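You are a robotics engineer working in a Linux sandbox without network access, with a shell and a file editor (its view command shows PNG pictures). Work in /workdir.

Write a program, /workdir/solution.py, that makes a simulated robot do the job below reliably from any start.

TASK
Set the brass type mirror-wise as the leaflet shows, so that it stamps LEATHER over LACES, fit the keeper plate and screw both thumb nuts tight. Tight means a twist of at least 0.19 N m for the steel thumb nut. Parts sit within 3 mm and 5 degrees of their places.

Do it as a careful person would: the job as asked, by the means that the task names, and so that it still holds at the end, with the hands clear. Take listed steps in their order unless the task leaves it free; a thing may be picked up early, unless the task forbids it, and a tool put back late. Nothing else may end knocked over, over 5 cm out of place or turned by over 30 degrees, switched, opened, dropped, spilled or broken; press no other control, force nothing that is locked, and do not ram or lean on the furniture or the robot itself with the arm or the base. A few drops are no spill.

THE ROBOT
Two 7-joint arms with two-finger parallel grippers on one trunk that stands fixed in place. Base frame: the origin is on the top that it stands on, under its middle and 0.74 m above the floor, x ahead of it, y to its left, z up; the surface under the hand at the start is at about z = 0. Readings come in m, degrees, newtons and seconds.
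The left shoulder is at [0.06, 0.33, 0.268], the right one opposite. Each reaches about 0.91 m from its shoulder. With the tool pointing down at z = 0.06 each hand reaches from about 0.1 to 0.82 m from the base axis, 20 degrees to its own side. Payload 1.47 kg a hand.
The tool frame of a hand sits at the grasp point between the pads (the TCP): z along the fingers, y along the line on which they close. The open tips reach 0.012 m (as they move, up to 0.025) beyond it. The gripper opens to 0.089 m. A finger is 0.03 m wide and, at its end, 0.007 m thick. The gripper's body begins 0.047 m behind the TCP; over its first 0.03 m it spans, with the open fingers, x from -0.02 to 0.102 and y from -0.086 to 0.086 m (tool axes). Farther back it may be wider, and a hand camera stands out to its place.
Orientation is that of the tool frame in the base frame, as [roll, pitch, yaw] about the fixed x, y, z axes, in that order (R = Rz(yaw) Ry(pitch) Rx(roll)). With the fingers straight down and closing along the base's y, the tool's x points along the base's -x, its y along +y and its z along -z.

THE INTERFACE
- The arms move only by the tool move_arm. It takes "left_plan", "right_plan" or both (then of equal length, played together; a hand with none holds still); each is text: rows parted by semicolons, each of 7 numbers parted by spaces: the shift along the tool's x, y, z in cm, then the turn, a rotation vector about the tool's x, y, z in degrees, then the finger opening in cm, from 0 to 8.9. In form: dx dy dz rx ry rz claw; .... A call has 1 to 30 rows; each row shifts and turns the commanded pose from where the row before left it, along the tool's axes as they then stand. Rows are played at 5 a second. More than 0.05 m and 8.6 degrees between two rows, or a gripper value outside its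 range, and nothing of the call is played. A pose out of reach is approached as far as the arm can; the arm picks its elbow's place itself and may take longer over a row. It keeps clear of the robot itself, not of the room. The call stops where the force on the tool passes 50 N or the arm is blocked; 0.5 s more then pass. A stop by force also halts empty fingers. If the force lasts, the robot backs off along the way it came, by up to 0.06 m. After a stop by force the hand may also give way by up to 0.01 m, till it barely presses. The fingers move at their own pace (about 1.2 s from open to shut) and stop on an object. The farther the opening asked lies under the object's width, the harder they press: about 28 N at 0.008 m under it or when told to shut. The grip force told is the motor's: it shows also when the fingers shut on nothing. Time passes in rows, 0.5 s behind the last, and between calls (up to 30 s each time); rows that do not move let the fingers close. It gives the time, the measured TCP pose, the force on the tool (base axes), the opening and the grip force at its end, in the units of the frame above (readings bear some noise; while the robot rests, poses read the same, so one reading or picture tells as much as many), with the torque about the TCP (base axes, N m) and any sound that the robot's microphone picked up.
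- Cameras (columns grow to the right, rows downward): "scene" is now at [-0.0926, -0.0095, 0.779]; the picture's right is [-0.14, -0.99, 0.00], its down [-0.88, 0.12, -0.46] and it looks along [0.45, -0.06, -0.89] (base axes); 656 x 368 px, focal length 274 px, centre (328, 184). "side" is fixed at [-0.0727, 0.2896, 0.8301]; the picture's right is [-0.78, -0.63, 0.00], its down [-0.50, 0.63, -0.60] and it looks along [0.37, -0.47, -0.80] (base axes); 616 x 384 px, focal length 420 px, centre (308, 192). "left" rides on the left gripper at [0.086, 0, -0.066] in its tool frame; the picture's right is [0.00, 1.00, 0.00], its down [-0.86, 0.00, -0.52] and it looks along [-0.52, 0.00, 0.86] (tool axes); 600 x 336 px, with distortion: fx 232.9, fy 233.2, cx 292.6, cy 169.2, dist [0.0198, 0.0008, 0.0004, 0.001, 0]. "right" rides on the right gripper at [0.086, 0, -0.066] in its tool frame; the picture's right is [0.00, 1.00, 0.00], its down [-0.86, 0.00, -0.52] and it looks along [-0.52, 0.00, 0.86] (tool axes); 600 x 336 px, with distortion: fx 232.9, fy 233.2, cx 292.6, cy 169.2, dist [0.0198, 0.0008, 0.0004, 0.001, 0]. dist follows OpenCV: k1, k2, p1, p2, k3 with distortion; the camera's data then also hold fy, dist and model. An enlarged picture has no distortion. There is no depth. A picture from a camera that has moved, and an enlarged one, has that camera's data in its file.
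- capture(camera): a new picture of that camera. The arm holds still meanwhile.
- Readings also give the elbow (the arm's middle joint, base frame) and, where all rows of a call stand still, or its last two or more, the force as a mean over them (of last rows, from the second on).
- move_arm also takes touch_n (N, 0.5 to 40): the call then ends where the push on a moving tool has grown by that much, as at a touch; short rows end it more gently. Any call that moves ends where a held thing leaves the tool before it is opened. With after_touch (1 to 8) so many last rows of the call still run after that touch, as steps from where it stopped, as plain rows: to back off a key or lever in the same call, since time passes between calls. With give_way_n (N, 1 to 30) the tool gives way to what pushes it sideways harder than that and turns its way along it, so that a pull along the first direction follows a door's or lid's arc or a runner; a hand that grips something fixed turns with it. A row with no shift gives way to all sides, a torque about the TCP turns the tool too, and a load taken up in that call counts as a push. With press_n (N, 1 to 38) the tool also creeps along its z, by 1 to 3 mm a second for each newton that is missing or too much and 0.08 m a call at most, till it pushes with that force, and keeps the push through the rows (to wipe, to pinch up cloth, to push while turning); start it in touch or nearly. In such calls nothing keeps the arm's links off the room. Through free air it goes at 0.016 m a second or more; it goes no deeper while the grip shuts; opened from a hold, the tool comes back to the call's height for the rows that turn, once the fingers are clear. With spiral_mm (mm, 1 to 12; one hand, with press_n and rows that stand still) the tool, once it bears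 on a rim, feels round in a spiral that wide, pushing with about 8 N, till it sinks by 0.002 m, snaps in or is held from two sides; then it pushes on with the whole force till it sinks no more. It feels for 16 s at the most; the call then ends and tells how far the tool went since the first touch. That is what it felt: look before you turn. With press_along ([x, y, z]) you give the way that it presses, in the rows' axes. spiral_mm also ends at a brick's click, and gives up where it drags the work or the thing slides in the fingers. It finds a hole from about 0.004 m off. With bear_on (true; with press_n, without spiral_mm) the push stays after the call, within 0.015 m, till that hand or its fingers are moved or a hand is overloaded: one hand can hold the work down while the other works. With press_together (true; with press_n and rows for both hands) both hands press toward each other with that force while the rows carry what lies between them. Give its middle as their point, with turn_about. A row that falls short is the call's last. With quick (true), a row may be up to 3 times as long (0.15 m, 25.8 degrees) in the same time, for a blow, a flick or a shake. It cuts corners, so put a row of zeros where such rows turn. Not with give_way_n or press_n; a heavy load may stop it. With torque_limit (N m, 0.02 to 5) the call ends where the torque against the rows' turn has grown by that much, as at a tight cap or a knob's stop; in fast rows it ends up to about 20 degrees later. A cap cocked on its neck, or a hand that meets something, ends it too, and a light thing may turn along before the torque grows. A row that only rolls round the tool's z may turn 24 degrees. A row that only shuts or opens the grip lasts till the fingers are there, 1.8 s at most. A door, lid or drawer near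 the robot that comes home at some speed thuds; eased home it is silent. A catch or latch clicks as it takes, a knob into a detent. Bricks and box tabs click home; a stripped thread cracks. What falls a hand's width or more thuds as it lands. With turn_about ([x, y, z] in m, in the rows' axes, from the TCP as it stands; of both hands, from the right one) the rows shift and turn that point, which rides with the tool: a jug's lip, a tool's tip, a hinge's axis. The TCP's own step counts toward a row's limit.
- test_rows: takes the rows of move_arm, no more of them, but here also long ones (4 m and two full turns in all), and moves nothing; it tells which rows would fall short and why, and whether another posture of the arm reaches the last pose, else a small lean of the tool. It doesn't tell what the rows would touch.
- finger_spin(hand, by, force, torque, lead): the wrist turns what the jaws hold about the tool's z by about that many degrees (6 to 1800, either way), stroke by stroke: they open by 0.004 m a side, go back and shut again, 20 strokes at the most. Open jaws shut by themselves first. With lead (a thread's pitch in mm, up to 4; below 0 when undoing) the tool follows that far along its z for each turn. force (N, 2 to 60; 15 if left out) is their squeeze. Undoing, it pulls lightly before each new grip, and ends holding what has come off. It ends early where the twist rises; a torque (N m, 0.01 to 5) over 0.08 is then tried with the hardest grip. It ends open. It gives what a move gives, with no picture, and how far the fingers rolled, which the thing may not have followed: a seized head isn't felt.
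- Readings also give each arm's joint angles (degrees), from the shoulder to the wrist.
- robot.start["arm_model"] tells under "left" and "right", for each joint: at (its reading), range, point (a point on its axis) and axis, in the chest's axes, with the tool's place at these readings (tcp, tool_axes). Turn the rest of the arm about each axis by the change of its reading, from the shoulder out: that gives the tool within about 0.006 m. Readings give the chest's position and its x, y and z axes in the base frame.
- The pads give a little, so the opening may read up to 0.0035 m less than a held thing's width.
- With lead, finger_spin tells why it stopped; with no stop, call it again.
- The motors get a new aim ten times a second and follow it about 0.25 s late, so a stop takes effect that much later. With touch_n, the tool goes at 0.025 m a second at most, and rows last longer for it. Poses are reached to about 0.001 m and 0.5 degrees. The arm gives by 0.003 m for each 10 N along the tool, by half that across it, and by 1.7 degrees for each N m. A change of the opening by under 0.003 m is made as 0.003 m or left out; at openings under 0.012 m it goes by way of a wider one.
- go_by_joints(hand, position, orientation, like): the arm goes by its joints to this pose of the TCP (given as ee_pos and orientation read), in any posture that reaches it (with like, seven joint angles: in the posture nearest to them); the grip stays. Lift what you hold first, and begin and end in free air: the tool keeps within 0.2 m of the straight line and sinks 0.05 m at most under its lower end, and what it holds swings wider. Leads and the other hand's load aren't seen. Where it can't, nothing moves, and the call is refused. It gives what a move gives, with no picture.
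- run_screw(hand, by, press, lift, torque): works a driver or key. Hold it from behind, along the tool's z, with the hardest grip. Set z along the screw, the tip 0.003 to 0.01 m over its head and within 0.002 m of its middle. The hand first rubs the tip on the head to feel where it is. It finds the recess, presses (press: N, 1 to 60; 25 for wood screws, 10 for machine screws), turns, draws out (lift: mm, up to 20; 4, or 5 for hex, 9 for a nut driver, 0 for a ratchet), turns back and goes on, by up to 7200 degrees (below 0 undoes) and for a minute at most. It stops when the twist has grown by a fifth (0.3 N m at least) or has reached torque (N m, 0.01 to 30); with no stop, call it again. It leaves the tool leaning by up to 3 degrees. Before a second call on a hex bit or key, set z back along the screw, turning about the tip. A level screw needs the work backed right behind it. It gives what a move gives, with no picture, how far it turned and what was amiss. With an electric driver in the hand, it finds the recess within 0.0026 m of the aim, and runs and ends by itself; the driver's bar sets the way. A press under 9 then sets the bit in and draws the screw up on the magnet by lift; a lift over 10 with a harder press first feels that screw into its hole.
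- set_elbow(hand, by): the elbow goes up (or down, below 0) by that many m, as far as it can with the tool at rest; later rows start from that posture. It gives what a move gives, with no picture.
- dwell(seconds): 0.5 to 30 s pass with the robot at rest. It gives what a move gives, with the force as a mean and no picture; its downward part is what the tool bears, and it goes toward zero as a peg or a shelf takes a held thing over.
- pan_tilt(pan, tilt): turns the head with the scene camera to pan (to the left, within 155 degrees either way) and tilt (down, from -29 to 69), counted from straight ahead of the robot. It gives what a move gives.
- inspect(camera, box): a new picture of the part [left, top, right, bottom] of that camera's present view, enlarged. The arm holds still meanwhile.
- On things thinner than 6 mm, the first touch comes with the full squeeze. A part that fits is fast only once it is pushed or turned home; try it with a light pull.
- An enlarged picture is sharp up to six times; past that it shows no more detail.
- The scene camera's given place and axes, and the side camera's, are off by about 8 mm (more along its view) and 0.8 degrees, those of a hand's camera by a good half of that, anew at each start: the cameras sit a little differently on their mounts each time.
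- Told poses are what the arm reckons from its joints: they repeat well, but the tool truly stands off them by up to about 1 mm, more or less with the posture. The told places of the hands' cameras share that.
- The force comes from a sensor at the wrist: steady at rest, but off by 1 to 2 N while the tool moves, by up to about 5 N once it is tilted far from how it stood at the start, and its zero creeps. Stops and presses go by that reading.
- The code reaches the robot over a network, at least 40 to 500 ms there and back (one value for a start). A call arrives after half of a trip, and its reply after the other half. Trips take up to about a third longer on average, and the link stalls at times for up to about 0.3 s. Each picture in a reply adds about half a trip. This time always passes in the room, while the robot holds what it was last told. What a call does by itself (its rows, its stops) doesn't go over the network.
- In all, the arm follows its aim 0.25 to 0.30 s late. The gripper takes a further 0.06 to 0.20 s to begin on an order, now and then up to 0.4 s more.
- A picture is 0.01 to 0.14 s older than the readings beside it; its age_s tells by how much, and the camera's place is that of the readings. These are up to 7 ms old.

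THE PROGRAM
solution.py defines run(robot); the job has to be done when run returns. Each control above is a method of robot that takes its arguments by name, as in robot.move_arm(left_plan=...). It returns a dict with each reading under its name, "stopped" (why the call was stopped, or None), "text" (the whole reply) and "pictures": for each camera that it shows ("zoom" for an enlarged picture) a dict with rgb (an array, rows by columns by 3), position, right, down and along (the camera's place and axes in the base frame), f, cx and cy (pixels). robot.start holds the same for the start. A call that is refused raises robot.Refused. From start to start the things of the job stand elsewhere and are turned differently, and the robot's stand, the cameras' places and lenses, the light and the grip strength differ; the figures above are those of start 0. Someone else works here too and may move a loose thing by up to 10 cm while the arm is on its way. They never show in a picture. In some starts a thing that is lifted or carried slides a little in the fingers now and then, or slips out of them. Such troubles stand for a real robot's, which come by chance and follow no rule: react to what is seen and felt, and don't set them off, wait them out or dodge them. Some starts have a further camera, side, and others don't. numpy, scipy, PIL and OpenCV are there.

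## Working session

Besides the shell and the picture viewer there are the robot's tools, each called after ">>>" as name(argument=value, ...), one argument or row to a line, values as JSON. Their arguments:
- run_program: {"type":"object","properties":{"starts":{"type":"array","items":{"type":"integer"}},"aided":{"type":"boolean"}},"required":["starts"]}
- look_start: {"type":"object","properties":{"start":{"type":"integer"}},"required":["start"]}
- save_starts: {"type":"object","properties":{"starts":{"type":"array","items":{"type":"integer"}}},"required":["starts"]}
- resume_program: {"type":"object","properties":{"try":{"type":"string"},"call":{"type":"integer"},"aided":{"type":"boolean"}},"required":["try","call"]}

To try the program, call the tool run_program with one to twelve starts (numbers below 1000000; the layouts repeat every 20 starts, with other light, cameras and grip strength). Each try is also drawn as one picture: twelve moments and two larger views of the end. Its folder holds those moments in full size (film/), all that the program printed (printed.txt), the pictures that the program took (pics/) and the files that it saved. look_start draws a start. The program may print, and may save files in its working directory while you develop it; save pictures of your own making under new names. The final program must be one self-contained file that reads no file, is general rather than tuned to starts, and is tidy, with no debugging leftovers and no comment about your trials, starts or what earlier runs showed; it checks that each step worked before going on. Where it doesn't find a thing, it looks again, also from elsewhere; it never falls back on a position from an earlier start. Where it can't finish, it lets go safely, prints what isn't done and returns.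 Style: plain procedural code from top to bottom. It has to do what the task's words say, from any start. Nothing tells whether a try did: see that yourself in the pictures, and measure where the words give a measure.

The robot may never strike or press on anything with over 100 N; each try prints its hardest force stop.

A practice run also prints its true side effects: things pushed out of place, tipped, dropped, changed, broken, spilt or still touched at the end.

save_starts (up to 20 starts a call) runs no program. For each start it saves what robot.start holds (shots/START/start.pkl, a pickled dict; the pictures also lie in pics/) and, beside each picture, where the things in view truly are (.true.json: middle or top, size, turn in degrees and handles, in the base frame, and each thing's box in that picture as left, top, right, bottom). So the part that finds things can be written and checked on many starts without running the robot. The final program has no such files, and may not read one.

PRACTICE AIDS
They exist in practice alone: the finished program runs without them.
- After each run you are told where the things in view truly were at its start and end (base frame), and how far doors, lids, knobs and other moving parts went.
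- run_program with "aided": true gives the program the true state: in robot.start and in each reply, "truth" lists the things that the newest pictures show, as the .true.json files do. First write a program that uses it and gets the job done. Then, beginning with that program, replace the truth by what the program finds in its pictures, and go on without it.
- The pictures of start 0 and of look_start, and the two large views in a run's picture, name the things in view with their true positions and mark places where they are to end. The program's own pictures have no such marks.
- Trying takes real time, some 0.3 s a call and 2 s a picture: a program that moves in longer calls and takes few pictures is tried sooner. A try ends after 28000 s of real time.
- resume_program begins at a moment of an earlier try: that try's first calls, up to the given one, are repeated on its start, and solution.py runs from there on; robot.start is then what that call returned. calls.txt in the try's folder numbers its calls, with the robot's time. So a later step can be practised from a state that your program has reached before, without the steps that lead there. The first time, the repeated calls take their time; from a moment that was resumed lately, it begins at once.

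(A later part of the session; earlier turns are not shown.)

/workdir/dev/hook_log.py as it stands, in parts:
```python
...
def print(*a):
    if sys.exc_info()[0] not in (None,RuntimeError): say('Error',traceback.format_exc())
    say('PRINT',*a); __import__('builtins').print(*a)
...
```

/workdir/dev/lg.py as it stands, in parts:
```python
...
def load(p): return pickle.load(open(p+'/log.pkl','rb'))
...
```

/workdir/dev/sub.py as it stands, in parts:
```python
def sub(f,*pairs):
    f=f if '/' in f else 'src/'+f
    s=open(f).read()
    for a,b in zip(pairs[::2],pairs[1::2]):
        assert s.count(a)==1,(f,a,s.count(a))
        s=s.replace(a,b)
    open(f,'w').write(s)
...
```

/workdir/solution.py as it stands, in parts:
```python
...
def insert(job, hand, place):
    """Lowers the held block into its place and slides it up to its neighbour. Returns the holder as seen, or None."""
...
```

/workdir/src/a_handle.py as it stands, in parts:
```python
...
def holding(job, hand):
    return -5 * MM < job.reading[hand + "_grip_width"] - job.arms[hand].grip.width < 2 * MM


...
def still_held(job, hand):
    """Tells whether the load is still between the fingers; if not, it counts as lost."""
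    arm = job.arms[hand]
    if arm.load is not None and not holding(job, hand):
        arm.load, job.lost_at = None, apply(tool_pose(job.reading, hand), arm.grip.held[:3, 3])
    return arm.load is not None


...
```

View /workdir/tmp/sp.png

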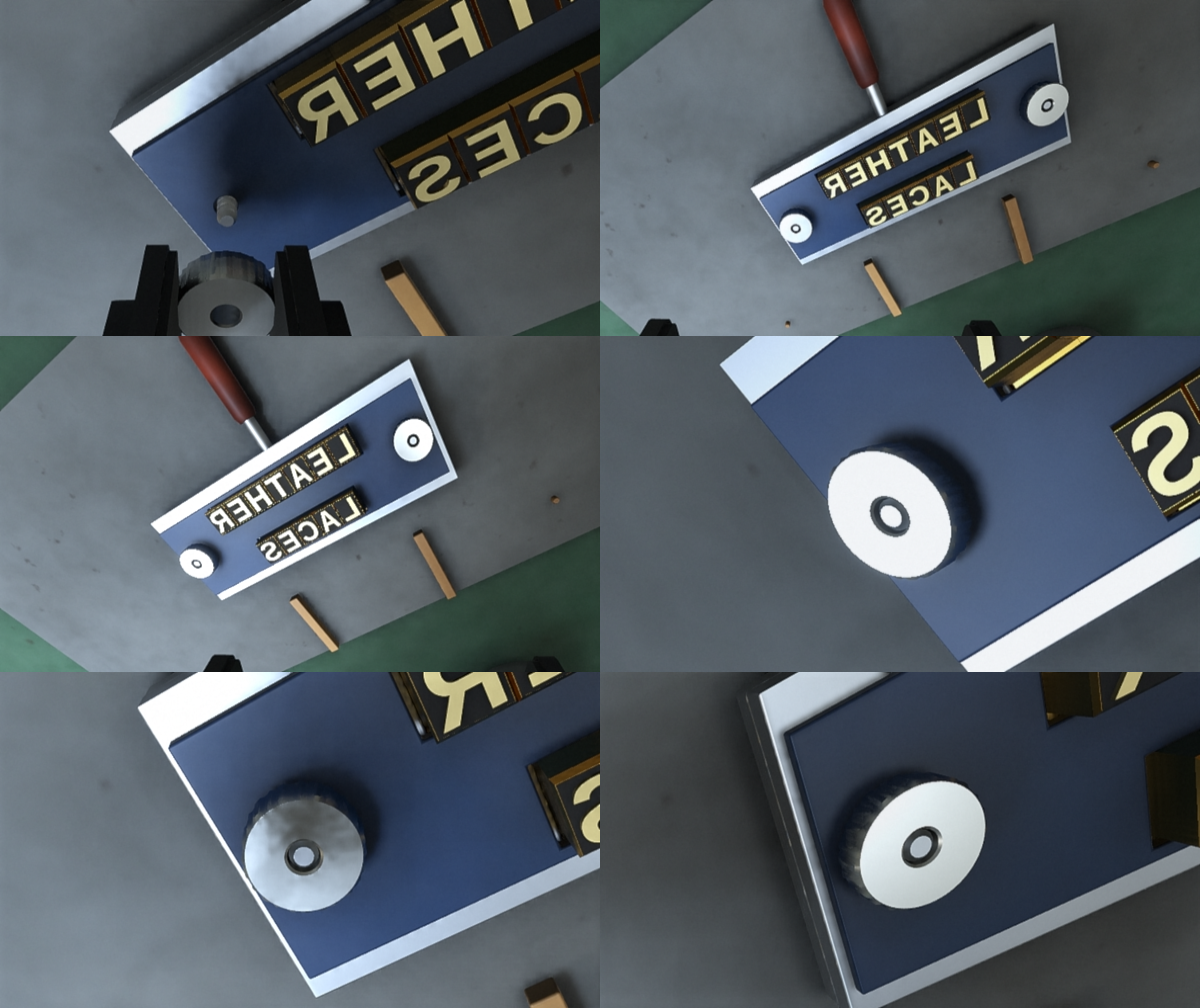

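```bash
cd /workdir && cat src/4_motion.py; sed -n 1,18p src/a_handle.py; sed -n 89,200p src/a_handle.py; head -c 600 runs/043_start349/calls.txt; grep -c thud runs/043_start349/calls.txt
```

```text
# ---------------------------------------------------------------- moving

def tool_pose(reading, hand):
    result = pose(reading[hand + "_ee_pos"])
    result[:3, :3] = Rotation.from_euler("xyz", reading[hand + "_orientation"], degrees=True).as_matrix()
    return result


def other(hand):
    return HANDS[1 - HANDS.index(hand)]


def shoulder(hand):
    return np.array([0.06, 0.33 * SIDE[hand], 0.268])


def posture(hand, tool):
    """The arm's strain (1 at the edge of what is safe) and roughly its joint angles, with the elbow on top."""
    along = tool[:3, 2]
    flange = tool[:3, 3] - 0.247 * along - shoulder(hand)
    forearm = np.array([*unit(flange[:2]), -0.6])
    for _ in range(4):
        offset = unit(forearm - along * (forearm @ along))
        wrist = flange - 0.076 * offset
        out, span = np.hypot(*wrist[:2]), np.linalg.norm(wrist)
        rise = np.arctan2(wrist[2], out) + np.arccos(np.clip((span ** 2 - 0.0347) / (0.5954 * span), -1, 1))
        dip = np.arctan2(wrist[2] - 0.2977 * np.sin(rise), out - 0.2977 * np.cos(rise)) - 0.2225
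        forearm = np.array([*unit(wrist[:2]) * np.cos(dip), np.sin(dip)])
    bend = np.degrees(np.arccos(np.clip(forearm @ along, -1, 1)))
    inward = -SIDE[hand] * heading(wrist)
    elbow_out = -0.2977 * np.cos(rise) * np.sin(np.radians(np.clip(inward + 25, 0, 90)))
    strain = max(abs(span - 0.392) / 0.242, (100 - bend) / 88, (bend - 100) / 50, elbow_out / 0.14)
    return strain, [inward, 80 - np.degrees(rise), 0, 10 + np.degrees(rise - dip), 0, bend,
                    SIDE[hand] * heading(offset @ tool[:3, :3])]


def strain_at(hand, tool):
    """The arm's strain, counting also the roll of its wrist and how near it comes to the other arm's base."""
    strain, joints = posture(hand, tool)
    body = apply(tool, [(0, 0, -0.08), (0, 0, -0.25)])
    room = np.linalg.norm((body - shoulder(other(hand)))[:, :2], axis=1).min()
    return max(strain, abs(joints[6]) / 165, 2 - room / 0.19)


def thing_solid(thing):
    return placed(thing.pose, SOLIDS[thing.kind])


def fixtures(job):
    return joined([TABLE_SOLID, placed(job.bench, joined([BOARD_SOLID, RESTS_SOLID])),
                   placed(job.holder, HOLDER_SOLID)])


def surroundings(job, without=None):
    return joined([fixtures(job)] + [thing_solid(thing) for thing in job.things if thing is not without])


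def obstacles(job, hand, without=None):
    """All that this hand must keep clear of."""
    return joined([surroundings(job, without), ROBOT_SOLID, placed(job.leaflet, LEAFLET_SOLID),
                   placed(job.bench, ROOM_SOLID), placed(park_pose(job, other(hand)), hand_solid(OPEN))])


def park_pose(job, hand):
    return tool_down((0.36, job.bench[1, 3] + 0.52 * SIDE[hand], 0.2), 180)


def swing_and_yaw(tool):
    """Splits a tool's attitude into a lean, as a rotation vector, and a yaw."""
    upright = level(tool @ turn(y=180))
    return rotvec_of(tool @ turn(y=180) @ inverse(upright)), heading(upright[:3, 0])


def between(start, end, laps=0, pivot=None, stride=0.045, swing=7):
    """Poses from start to end, at most a stride and a swing apart: straight, or in an arc about a pivot."""
    (lean0, yaw0), (lean1, yaw1) = swing_and_yaw(start), swing_and_yaw(end)
    spin, sway = wrap(yaw1 - yaw0) + 360 * laps, np.linalg.norm(lean1 - lean0)
    a, b = start[:3, 3], end[:3, 3]
    length = np.linalg.norm(b - a) * (1 if pivot is None else 1.3)
    count = int(np.ceil(max(length / stride, np.hypot(spin, sway) / swing, sway / 20.5, 1)))
    poses = []
    for part in np.arange(1, count + 1) / count:
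        point = a + (b - a) * part
        if pivot is not None:
            radius = (1 - part) * np.hypot(*(a - pivot)[:2]) + part * np.hypot(*(b - pivot)[:2])
            point[:2] = pivot[:2] + radius * unit((point - pivot)[:2])
        poses.append(pose(point, lean0 + (lean1 - lean0) * part) @ tool_down((0, 0, 0), yaw0 + spin * part))
    return poses


def play(job, hand, poses, opening=None, **options):
    """Moves a hand through poses. Returns why it stopped early, or None."""
    arm = job.arms[hand]
    arm.opening = arm.opening if opening is None else opening
    for first in range(0, len(poses), 30):
        chain = [arm.aim] + poses[first:first + 30]
        steps = [inverse(a) @ b for a, b in zip(chain, chain[1:])]
        rows = [[*step[:3, 3] * 100, *rotvec_of(step), arm.opening * 100] for step in steps]
        plan = ";".join(" ".join(f"{value:.4f}" for value in row) for row in rows)
        job.reading = job.robot.move_arm(**{hand + "_plan": plan}, **options)
        stopped = job.reading["stopped"] or ("out of reach" if "out of reach" in job.reading["text"] else None)
        arm.aim = tool_pose(job.reading, hand) if stopped or "press_n" in options else chain[-1]
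        if stopped:
            return stopped
    return None


def slide(job, hand, goal, stride=0.045, rest=0, opening=None, **options):
    """Moves a hand straight to a goal nearby, and rests there for some rows."""
    return play(job, hand, between(job.arms[hand].aim, goal, stride=stride) + [goal] * rest, opening, **options)


def settle(job, hand, goal):
    """Brings a hand that is in free air, and near its goal, exactly there."""
    for _ in range(3):
        job.arms[hand].aim = tool_pose(job.reading, hand)
        distance, angle = apart(job.arms[hand].aim, goal)
        if distance < 0.3 * MM and angle < 0.3:
            break
        stopped = slide(job, hand, goal, stride=0.01, rest=1)
        if stopped:
            return stopped
    return None


def set_grip(job, hand, opening):
    play(job, hand, [job.arms[hand].aim] * 2, opening)
    return job.reading[hand + "_grip_width"]


def hop(job, hand, goals):
    """Goes to poses in free air by the joints, which keeps the elbow on top. Returns why it stopped early."""
    for goal in goals:
        try:
            job.reading = job.robot.go_by_joints(
                hand=hand, position=goal[:3, 3].tolist(), like=[float(angle) for angle in posture(hand, goal)[1]],
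                orientation=Rotation.from_matrix(goal[:3, :3]).as_euler("xyz", degrees=True).tolist())
            job.arms[hand].aim, stopped = tool_pose(job.reading, hand), job.reading["stopped"]
        except job.robot.Refused:  # near the other arm, only rows are allowed
            stopped = slide(job, hand, goal)
        if stopped:
            return stopped
        job.arms[hand].trail.append(goal)
    return None


def ways_across(hand, start, end):
    """Ways as lists of legs: direct or by the middle of the bench, with or without a sidestep at either end."""
    via = tool_down((0.36, 0.1 * SIDE[hand], 0.14), 180 + heading((0.3, -0.23 * SIDE[hand])))
    for out, back in sorted(product(SIDESTEPS, repeat=2), key=np.count_nonzero):
        first, last = pose(out) @ start, pose(back) @ end
        middles = [[(first, last, laps, pivot)] for pivot in (None, shoulder(hand)) for laps in (0, -1, 1)]
        middles += [[(first, via, there), (via, last, on)] for there, on in product((0, -1, 1), repeat=2)]
        yield from ([(start, first)] * any(out) + legs + [(last, end)] * any(back) for legs in middles)


def route(job, hand, start, end, solid, roll):
    """Short hops on a safe way between two poses at travelling height, or None if there is no such way."""
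    avoid = obstacles(job, hand)
    room = min(clearance([start, end], solid, avoid).min() - MM, 0.012)
    limit = max(1.03, posture(hand, start)[0] + 0.05, posture(hand, end)[0] + 0.02)
    for legs in ways_across(hand, start, end):
        steps = [step for leg in legs for step in between(*leg, stride=0.02)]
        strains, joints = zip(*(posture(hand, step) for step in steps))
        rolls = np.unwrap([roll] + [angles[6] for angles in joints], period=360)
        wound_up = np.abs(rolls[1:]).max() > max(178, abs(rolls[1]))
        if max(strains) <= limit and not wound_up and clearance(steps, solid, avoid).min() > room:
            return [step for leg in legs for step in between(*leg, stride=0.12, swing=100)]
    return None


def route_or_retreat(job, hand, start, end, solid):
    """A route from where the hand is. If it is hemmed in, the route first leads back the way that it came."""
    hops = route(job, hand, start, end, solid, job.reading[hand + "_joint angles"][6])
    for count in (4, 12, 36):
        back = job.arms[hand].trail[::-1][:count]
        if hops is None and back and clearance(back, solid, obstacles(job, hand)).min() > 0:
            onward = route(job, hand, back[-1], end, solid, posture(hand, back[-1])[1][6])
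            hops = onward and back + onward
    return hops


def at_travel_height(tool):
    """The tool raised clear of the work; more so if it leans, as moves by the joints then sag on the way."""
    return raised(tool, max(0, TRAVEL_Z + 0.6 * MM * slant(-tool[:3, 2]) - tool[2, 3]))


def cross(job, hand, goal, opening=None):
    """Lifts a hand and its load, carries them across and lowers them to a goal. Returns why it stopped early."""
    arm = job.arms[hand]
    arm.parked, arm.aim = False, tool_pose(job.reading, hand)
    opening = arm.opening if opening is None else opening
    solid = hand_solid(min(opening, arm.opening))
    if arm.load is not None:
        solid = joined([hand_solid(arm.grip.width), placed(arm.grip.held, SOLIDS[arm.load.kind])])
        direct = between(arm.aim, goal, stride=0.02)
        if len(direct) < 7 and clearance(direct, solid, obstacles(job, hand)).min() > 0.012:
            return slide(job, hand, goal, stride=0.02, rest=2)
    start, end = at_travel_height(arm.aim), at_travel_height(goal)
    hops = route_or_retreat(job, hand, start, end, solid)
    stopped = "no safe way" if hops is None else None
    if not stopped and (apart(arm.aim, start)[0] > 5 * MM or opening < arm.opening):
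        stopped = slide(job, hand, start, opening=min(opening, arm.opening))
    stopped = stopped or hop(job, hand, hops) or slide(job, hand, goal, stride=0.02, rest=2, opening=opening)
    if stopped:
        arm.setbacks += [goal] * (5 if hops is None else 1)
    return stopped


def park(job, hand):
    if not job.arms[hand].parked and all(cross(job, hand, park_pose(job, hand)) for _ in range(3)):
        raise RuntimeError(f"the {hand} hand cannot get out of the way")
    job.arms[hand].parked = True


def travel(job, hand, goal, opening=None):
    """Takes a hand to a goal while the other one is parked. Returns why it stopped early."""
    park(job, other(hand))
    return cross(job, hand, goal, opening)


# ---------------------------------------------------------------- picking up and putting down

def lift(job, hand, height=0.04):
    return slide(job, hand, raised(job.arms[hand].aim, height), stride=0.012)


def release(job, hand, spare=8 * MM):
    """Opens the fingers a little and draws them straight up."""
    arm = job.arms[hand]
    set_grip(job, hand, arm.grip.width + spare)
    arm.load = None
    lift(job, hand)


def holding(job, hand):
    return -5 * MM < job.reading[hand + "_grip_width"] - job.arms[hand].grip.width < 2 * MM


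def laying_pose(job, hand, spot, yaw):
    """The tool's pose that sets the load down on a spot, as nearly upright as the grip allows."""
    grip, kind = job.arms[hand].grip, job.arms[hand].load.kind
    costs = laying_costs(kind, grip.held[None], grip.width)[0]
    attitude = tool_down((0, 0, 0), yaw, TILTS[costs.argmin()] if np.isfinite(costs.min()) else 0)
    load = placed(attitude @ grip.held, SOLIDS[kind])
    lowest = corners(joined([load, placed(attitude, finger_solid(grip.width))]))[..., 2].min()
    return moved_to(attitude, spot - [*(attitude @ grip.held)[:2, 3], lowest])


def put_down(job, hand):
    """Sets the load, if it is still there, down on a free part of the board and looks how it lies."""
    arm = job.arms[hand]
    thing, avoid, tried = arm.load, obstacles(job, hand), []
    for spot in free_spots(job, hand, thing) if thing else ():
        if any(np.linalg.norm(spot - place) < 0.04 for place in tried) or len(tried) > 5:
            continue
        solid = joined([hand_solid(arm.grip.width + 8 * MM), placed(arm.grip.held, SOLIDS[thing.kind])])
        options = []
        for yaw in range(0, 360, 15):
            tool = laying_pose(job, hand, spot, yaw)
            strain = max(strain_at(hand, raised(tool, height)) for height in (0, 0.08))
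            if strain < 1 and clearance([raised(tool, 4 * MM)], solid, avoid)[0] > 3.5 * MM:
                options.append((hand_cost(job, hand, tool, strain), yaw))
        if not options:
            continue
        tried.append(spot)
        yaw = min(options)[1]
        stopped = travel(job, hand, raised(laying_pose(job, hand, spot, yaw), 0.03))
        if still_held(job, hand) and not stopped:
            look_in_hand(job, hand)
            tool = laying_pose(job, hand, spot, yaw)
            slide(job, hand, raised(tool, 0.025))
            way = between(arm.aim, raised(tool, 4 * MM), stride=3 * MM)
            play(job, hand, way + between(way[-1], raised(tool, -4 * MM), stride=0.8 * MM), touch_n=4)
            if arm.aim[2, 3] < tool[2, 3] + 9 * MM:
                expected = arm.aim @ arm.grip.held
                release(job, hand)
                examine(job, spot, expected=expected)
                break
            lift(job, hand)
        if not still_held(job, hand):
            break
    if arm.load is not None:
        raise RuntimeError(f"there is no room to put the {thing.kind} down")


def ways_out(job, thing):
    """Level shifts of a thing; first those that bring it farthest from all that stands beside it."""
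    frames, halves = joined([surroundings(job, thing), placed(job.leaflet, LEAFLET_SOLID)])
    beside = corners((frames, halves))[..., 2].max(axis=1) > corners(thing_solid(thing))[..., 2].min() + 2 * MM

    def room(shift):
        path = [pose(shift * part) @ thing.pose for part in (0.1, 0.3, 0.6, 1)]
        gaps = clearance(path, SOLIDS[thing.kind], (frames[beside], halves[beside]), 0.03)
        return gaps.sum() + 5 * min(gaps.min(), 0)
    return sorted((turn(z=angle)[:3, 0] * 0.03 for angle in range(0, 360, 15)), key=room, reverse=True)


def drag_options(job, thing, shift):
    """Ways to set the shut fingers on top of a thing and shift them, as (cost, hand, tool, shift)."""
    points = corners(thing_solid(thing)).reshape(-1, 3)
    top = points[points[:, 2] > points[:, 2].max() - 3 * MM].mean(axis=0)
    top = thing.pose[:3, 3] if thing.kind == "plate" else top
    for hand in HANDS:
        avoid = obstacles(job, hand, thing)
        for yaw, tilt, x in product(range(0, 360, 15), (0, 20, -20), (0, -9, 9)):
            tool = tool_down(top, yaw, tilt) @ pose((x * MM, 0, -fingertip(0)))
            strain = max(strain_at(hand, raised(tool, height)) for height in (0, 0.08))
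            gap = clearance([tool, pose(shift) @ tool], hand_solid(0), avoid, 5 * MM).min() if strain < 1 else 0
            if gap > MM:
                yield hand_cost(job, hand, tool, strain) + abs(tilt) / 5 + abs(x) / 9 - gap / MM, hand, tool, shift


def drag(job, thing):
    """Draws a thing that no hand can grip out into the open, under the tips of the shut fingers."""
    choices = (min(drag_options(job, thing, shift), key=RATING, default=None) for shift in ways_out(job, thing))
    choice = next(filter(None, choices), None)
    if choice is None:
        raise RuntimeError(f"no hand can get at a {thing.kind}")
    _, hand, tool, shift = choice
    arm = job.arms[hand]
    if not travel(job, hand, raised(tool, 0.03), 0):
        if slide(job, hand, raised(tool, -5 * MM), stride=1.5 * MM, touch_n=3):
            slide(job, hand, pose(shift) @ arm.aim, stride=1.5 * MM, press_n=4)
            thing.pose = pose(shift / 2) @ thing.pose
        lift(job, hand)
    arm.setbacks.append(tool)
    look_again(job, thing)


def rearrange(job, thing):
    """Moves a thing to a free spot, righting it as far as it can. If it is hemmed in, makes room round it."""
    movers = [known for known in job.things
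              if not known.done and known.kind != "plate" and apart(known.pose, thing.pose)[0] < 0.07]
    for firmness, mover in product((1, 0.55), sorted(movers, key=lambda known: apart(known.pose, thing.pose)[0])):
        grip = plan_grip(job, mover, suits_laying(mover.kind), firmness)
        if grip is not None:
            if pick(job, mover, grip):
                put_down(job, grip.hand)
            return
    drag(job, thing)


1 1.6 s go_by_joints
2 3.2 s go_by_joints
3 5.5 s go_by_joints
4 7.2 s go_by_joints
5 8.3 s pan_tilt
6 8.4 s capture
7 8.6 s inspect
8 9.1 s inspect
9 11.5 s go_by_joints
10 12.7 s move_arm
11 14.1 s go_by_joints
12 16.0 s go_by_joints
13 17.3 s go_by_joints
14 18.6 s go_by_joints
15 20.6 s move_arm
16 20.7 s inspect
17 21.5 s move_arm
18 22.9 s go_by_joints
19 24.1 s move_arm
20 24.2 s inspect
21 26.3 s go_by_joints
22 27.5 s move_arm
23 27.6 s inspect
24 29.0 s go_by_joints
25 30.2 s move_arm
26 30.3 s inspect
27 33.4 s go_by_joints
28 34.6 s move_arm
29 34.7 s inspect
30 35.5 s move_arm
31 0
```

```bash
cd /workdir && cat src/9_grips.py; python3 - <<'EOF'
import ast,glob,re
s=''.join(open(f).read() for f in sorted(glob.glob('/workdir/src/*.py')))
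t=ast.parse(s)
names=[]
for n in t.body:
    if isinstance(n,ast.FunctionDef): names.append(n.name)
    if isinstance(n,ast.Assign):
        for x in n.targets:
            names+= [e.id for e in ast.walk(x) if isinstance(e,ast.Name)]
    if isinstance(n,(ast.Import,ast.ImportFrom)): names+=[a.asname or a.name for a in n.names]
used=[e.id for e in ast.walk(t) if isinstance(e,ast.Name) and isinstance(e.ctx,ast.Load)]
print('unused',[n for n in names if n not in used]); print('dups',{n for n in names if names.count(n)>1})
for f in t.body:
    if isinstance(f,ast.FunctionDef):
        loads={e.id for e in ast.walk(f) if isinstance(e,ast.Name) and isinstance(e.ctx,ast.Load)}
        st={e.id for e in ast.walk(f) if isinstance(e,ast.Name) and isinstance(e.ctx,ast.Store)}|{a.arg for a in f.args.args}
        u=[x for x in st-loads if x!='_']
        if u: print(f.name,'unused locals',u)
EOF
```

```text
# ---------------------------------------------------------------- choosing a grip

def patch(*spans):
    """Points that fill a box given as (x0, x1, y0, y1, z0, z1) in mm."""
    axes = [np.linspace(low, high, int((high - low) / 1.5) + 1) for low, high in np.reshape(spans, (3, 2))]
    return np.stack(np.meshgrid(*axes), axis=-1).reshape(-1, 3) * MM


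def hold(axis, width, face, least, cost=0.0, shun=None, at=(0, 0, 0)):
    """A way to hold a thing at a point: the pads close along an axis, cover a least share of a face and shun a part."""
    return Record(axis=np.array(axis, float), width=width * MM, least=least, cost=cost, shun=shun,
                  at=np.array(at) * MM, face=np.array(at) * MM + face)


HOLDS = {"block": [hold((0, 1, 0), 18, patch(-8, 8, 0, 0, -4.4, 9), 0.3, shun=patch(-8, 8, 0, 0, -12.2, -4.4)),
                   hold((1, 0, 0), 16, patch(0, 0, -9, 9, -11.4, 9), 0.22),
                   hold((0, 1, 0), 23, patch(-8, 8, 0, 0, -11.4, -4.4), 0.7, 2),
                   hold((0, 0, 1), 24.4, patch(-5, 5, -6, 6, 0, 0), 0.6, 4)],
         "nut": [hold(turn(z=yaw)[:3, 1], 25, patch(0, 0, 0, 0, -4.2, 4.2), 0.6) for yaw in range(0, 180, 15)]
         + [hold((0, 0, 1), 10, patch(-8, 8, -8, 8, 0, 0), 0.4)],
         "plate": [hold((1, 0, 0), 60, patch(0, 0, -12, 12, -1.6, 1.6), 0.6, abs(y) / 20, at=(0, y, 0))
                   for y in (0, -35, 35, -80, 80)]  # by its edges, or else through its windows
         + [hold((1, 0, 0), width, patch(0, 0, -12, 12, -1.6, 1.6), 0.4, 4, at=(x, 0, 0))
            for x, width in ((0, 14.4), (-11.4, 37.2), (11.4, 37.2))]}
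PAD_SHIFTS = np.array([pose((x * MM, 0, z * MM)) for z in (-5, -3, -1, 0.7, 2, 3, 4.5, 7)
                       for x in (0, -4, 4, -8, 8, -11, 11, -12.5, 12.5, -14, 14, -17, 17)])
TILTS = np.arange(-30, 66, 5)


def under_pads(helds, points, width, margin):
    """For each way of holding, the share of the points that lie between the pads, grown by a margin."""
    local = points @ helds[:, :3, :3].transpose(0, 2, 1) + helds[:, None, :3, 3]
    return ((np.abs(local[..., 0]) < 15 * MM + margin) & (local[..., 2] < fingertip(width) + margin)).mean(axis=1)


def square_frames(thing, way):
    """Tool frames that close along a hold's axis or nearly so, each with the thing's pose once the pads square it."""
    for axis in (sign * thing.pose[:3, :3] @ way.axis for sign in (1, -1)):
        rise = 90 - slant(axis)
        level_tool = tool_down(apply(thing.pose, way.at), heading(axis) - 90)
        for roll in (rise * (abs(rise) > 4),) if thing.kind == "plate" else (0, -10, 10, -20, 20, -30, 30):
            if abs(roll - rise) < (5.5 if thing.kind == "nut" else 11.5):
                square = level_tool @ turn(x=-roll)
                askew = (abs(roll) + abs(roll - rise)) / 5
                yield square, square @ turn(x=rise) @ inverse(level_tool) @ thing.pose, askew


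def grip_options(job, thing, suits, firmness):
    for way in HOLDS[thing.kind]:
        for square, squared, askew in square_frames(thing, way):
            for tilt in TILTS:
                middle = square @ turn(y=tilt) @ pose((0, 0, -fingertip(way.width)))
                tools = middle @ PAD_SHIFTS
                helds = inverse(tools) @ squared
                share = under_pads(helds, way.face, way.width, -0.5 * MM)
                good = share >= way.least * firmness
                good &= clearance(tools, finger_solid(way.width), TABLE_SOLID) > 1.2 * MM
                if way.shun is not None:
                    good &= under_pads(helds, way.shun, way.width, 2 * MM) == 0
                costs = way.cost + askew + abs(tilt) / 60 + 4 * (1 - share) ** 2 + 20 * np.abs(PAD_SHIFTS[:, 0, 3])
                for hand in HANDS if good.any() else ():
                    strain = max(strain_at(hand, raised(middle, height)) for height in (0, 0.08))
                    if strain < 1:
                        later = suits(hand, helds[good], way.width) + hand_cost(job, hand, middle, strain)
                        yield Record(hand=hand, way=way, costs=costs[good] + later, tools=tools[good],
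                                     helds=helds[good])


def plan_grip(job, thing, suits, firmness=1.0):
    """The best grip on a thing, or None. A firmness under 1 lets the pads cover that much less of it.

    suits(hand, helds, width) gives what each way of holding costs later on.
    """
    avoid = {hand: obstacles(job, hand, thing) for hand in HANDS}
    best, least = None, np.inf
    for group in sorted(grip_options(job, thing, suits, firmness), key=lambda option: option.costs.min()):
        width = group.way.width
        for spare, extra in ((9 * MM, 0), (5.5 * MM, 1.5)):
            worth = np.flatnonzero(group.costs + extra < least)
            if len(worth):
                solid = joined([hand_solid(width + spare), finger_solid(width)])
                gaps = np.minimum(*(clearance(raised(group.tools[worth], height), solid, avoid[group.hand], 4 * MM)
                                    for height in (0, 0.012)))
                costs = np.where(gaps > MM, group.costs[worth] + extra + (4 - gaps / MM) ** 2 / 8, np.inf)
                if costs.min() < least:
                    k, least = worth[costs.argmin()], costs.min()
                    best = Record(hand=group.hand, tool=group.tools[k], held=group.helds[k], width=width,
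                                  opening=width + spare, cost=least)
    return best


def laying_costs(kind, helds, width):
    """For each way of holding and each tilt of the tool, how good it is to set the thing down so."""
    attitudes = np.array([tool_down((0, 0, 0), 0, tilt) for tilt in TILTS])
    rows = (attitudes @ helds[:, None])[..., 2, :]
    lowest = (rows[..., :3] @ corners(SOLIDS[kind]).reshape(-1, 3).T).min(axis=-1) + rows[..., 3]
    room = (attitudes[:, 2, :3] @ corners(hand_solid(width + 8 * MM)).reshape(-1, 3).T).min(axis=-1) - lowest
    lean = np.degrees(np.arccos(np.clip(rows[..., 2], -1, 1)))
    if kind == "block":
        costs = np.select([lean < 23, np.abs(lean - 93) < 18, lean > 168],
                          [(lean / 13) ** 2, 30 + ((lean - 93) / 10) ** 2, 60], np.inf)
    else:
        costs = np.select([lean < 40, np.abs(lean - 90) < 13, lean > 160],
                          [(lean / 15) ** 2, 30 + ((lean - 90) / 5) ** 2, 60], np.inf)
    awkward = np.maximum(0, 4 - room / MM) ** 2 / 4 + (TILTS / 50) ** 2
    return np.where(room > 1.5 * MM, costs + awkward, np.inf)


def suits_laying(kind):
    return lambda _, helds, width: laying_costs(kind, helds, width).min(axis=1)


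def suits_slot(job, place, margin):
    """Rates grips by whether the hand can set a block in its place, past the blocks that are set already."""
    done = [thing_solid(thing) for thing in job.things if thing.done]
    avoid = joined([placed(job.holder @ pose((0, -margin, 0)), HOLDER_SOLID), *done])

    def costs(hand, helds, width):
        centred = helds.copy()
        centred[:, 1, 3] = 0
        tools = job.holder @ place.local @ pose((margin, 0, 0)) @ inverse(centred)
        lean = slant(-tools[0, :3, 2])
        if abs(width - 18 * MM) > 1.5 * MM or lean > 21 or strain_at(hand, tools[0]) > 1:
            return np.inf
        gaps = clearance(tools, joined([finger_solid(width - 3 * MM), finger_solid(width + 2 * MM)]), avoid)
        return np.where(gaps > margin / 3, lean / 4, np.inf)
    return costs


def suits_studs(job):
    """Rates grips on the plate: square, by the middle of its edges, and within reach at the holder."""
    def costs(hand, helds, width):
        tool, aside = job.holder @ inverse(helds[0]), np.abs(helds[:, 0, 3])
        if width < 1.9 * PLATE_HALF[0] or slant(-tool[:3, 2]) > 3 or strain_at(hand, tool) > 1:
            return np.inf
        return np.where(aside < 0.015, 100 * aside + 300 * np.abs(fingertip(width) - helds[:, 2, 3] - 4.5 * MM), np.inf)
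    return costs


def plate_rest(job, frame):
    """The plate's pose on its rails, turned the same way round as a given pose."""
    return job.bench @ PLATE_REST @ turn(z=180 * round(heading((inverse(job.bench) @ frame)[:3, 0]) / 180))


def suits_rails(job, plate):
    """Rates grips on the plate by whether the hand can lay it down on its rails."""
    def costs(hand, helds, width):
        tools = raised(plate_rest(job, plate.pose), 3 * MM) @ inverse(helds)
        if strain_at(hand, tools[0]) > 1:
            return np.inf
        gaps = clearance(tools, hand_solid(width + 8 * MM), obstacles(job, hand, plate))
        return np.where(gaps > 0, slant(-tools[0, :3, 2]) / 15, np.inf)
    return costs


def suits_spinning(stud):
    """Rates grips on a nut: the tool must turn about the nut's own axis."""
    def costs(hand, helds, width):
        depth = fingertip(width) - helds[:, 2, 3]
        square = (helds[:, 2, 2] < -0.998) & (np.abs(helds[:, 0, 3]) < MM) & (depth < 3.5 * MM)
        return np.where(square, np.linalg.norm(stud - shoulder(hand)), np.inf)
    return costs


def free_spots(job, hand, load):
    """Places on the board, other than where it was, to set a load down and handle it; the best first."""
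    spots = apply(job.bench, [(x * MM, side * y * MM, BOARD_TOP - HOLDER_TOP) for x in range(-100, 111, 15)
                               for y in range(150, 271, 15) for side in (-1, 1)])
    taken = [thing.pose[:2, 3] for thing in job.things + [load]]
    taken += list(placed(job.bench, RESTS_SOLID)[0][:, :2, 3])
    room = np.linalg.norm(spots[:, None, :2] - np.array(taken), axis=2).min(axis=1)
    near_base = np.min([np.linalg.norm((spots - shoulder(h))[:, :2], axis=1) for h in HANDS], axis=0)
    way = np.linalg.norm(spots[:, :2] - job.arms[hand].aim[:2, 3], axis=1)
    costs = 100 * np.maximum(0, 0.06 - room) + 20 * np.maximum(0, 0.3 - near_base) + 2 * way
    return spots[np.argsort(costs)]


unused ['run']
dups set()
```

```bash
cd /workdir && python3 - <<'EOF'
import sys; sys.path.insert(0,'dev')
from sub import *
sub('src/a_handle.py','''    if arm.load is not None and not holding(job, hand):
''','''    if arm.load is not None and not holding(job, hand):
        print(f"A {arm.load.kind} has slipped out of the {hand} hand.")
''')
EOF
python3 dev/build.py; cp solution.py tmp/solution_ctx10a.py; awk 'length>120' solution.py; grep -nE "open\(|pickle|truth|import " solution.py; grep -n "print(" solution.py; grep -n "#" solution.py | grep -v "# ---" | cut -c1-170; wc solution.py
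```

```text
9:from itertools import product
10:from operator import itemgetter
11:from types import SimpleNamespace as Record
13:import cv2
14:import numpy as np
15:from scipy.spatial.transform import Rotation
1529:        print(f"A {arm.load.kind} has slipped out of the {hand} hand.")
2061:            print(f"The {hand} hand: {trouble}.")
2082:            print(f"Stopped, as {trouble}. Not done: {', '.join(name for name, _ in steps[k:])}.")
2085:        print("The type is set, the keeper plate is on and both thumb nuts are tight.")
18:RATING, SUPPORT = itemgetter(0), itemgetter(1)  # of a rated option, and of a fitted pose
26:ROWS = (("LEATHER", 17 * MM, 57.2 * MM), ("LACES", -17 * MM, 41.1 * MM))  # word, x, half length
33:SIDESTEPS = ((0, 0, 0), (-0.07, 0, 0.02), (0.09, 0, 0.02))  # none, off the leaflet, and off the robot's trunk
39:LESSER_TORQUES = [0.25, 0.25, 0.22, 0.22, 0.2, 0.2]  # still tight; asked in turn where the fingers slip
236:                   (270, 600, 300, 900, 0, 900), (270, 600, -900, -300, 0, 900))  # the hands keep out of these
250:BRASS_AREA = 600 * MM ** 2  # about what a block shows
251:LETTER_OUTLINES = {  # the raised, mirrored letters as x,y in tenths of a mm; a bar parts off an inner outline
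275:PLATE_SEAT = pose((0, 0, PLATE_HALF[2]))  # in the holder's frame
276:PLATE_REST = pose((-0.1, 0, -6 * MM))  # in the bench's frame
432:        except job.robot.Refused:  # near the other arm, only rows are allowed
849:BLOCK_RESTS = ((turn(), 12.2 * MM, 180), (turn(x=180), 12.2 * MM, 180),  # attitude, height, yaws that differ
855:         "plate": [(np.array([0, 0, 1]), 2 * MM)]}  # the way that points up, and the height
1068:        frame = max(fits, key=SUPPORT)[0]  # the edges of its two faces are easily mixed up
1166:    if reach > 0.02 and np.hypot(*(thing.pose[:3, 3] - spot)[:2]) > 0.018:  # it lies at the edge of the views
1322:                   for y in (0, -35, 35, -80, 80)]  # by its edges, or else through its windows
1552:    slid = (0.5, 1, 0.5), [(0, 0, 0)]  # how freely the load may turn in the fit, and turns to begin from
1722:        if place.last and not stopped:  # there is little room left, so the neighbour is felt for first
1732:                for _ in range(0 if place.last else 3):  # rubbing on the way can feel like the neighbour
1854:        reach = max(0, (holder @ PLATE_SEAT)[2, 3] - PLATE_HALF[2]  # the fingers may stand out below the plate
1910:THREAD_START = 7 * MM  # a nut that has found the stud stands no higher over the plate
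1949:            if offset()[2] < 2.5 * MM:  # it sinks to the plate unturned, so it is the wrong way round
1977:    job.holder_in_doubt = True  # the twist may turn it a little
  2087  13260 102384 solution.py
```

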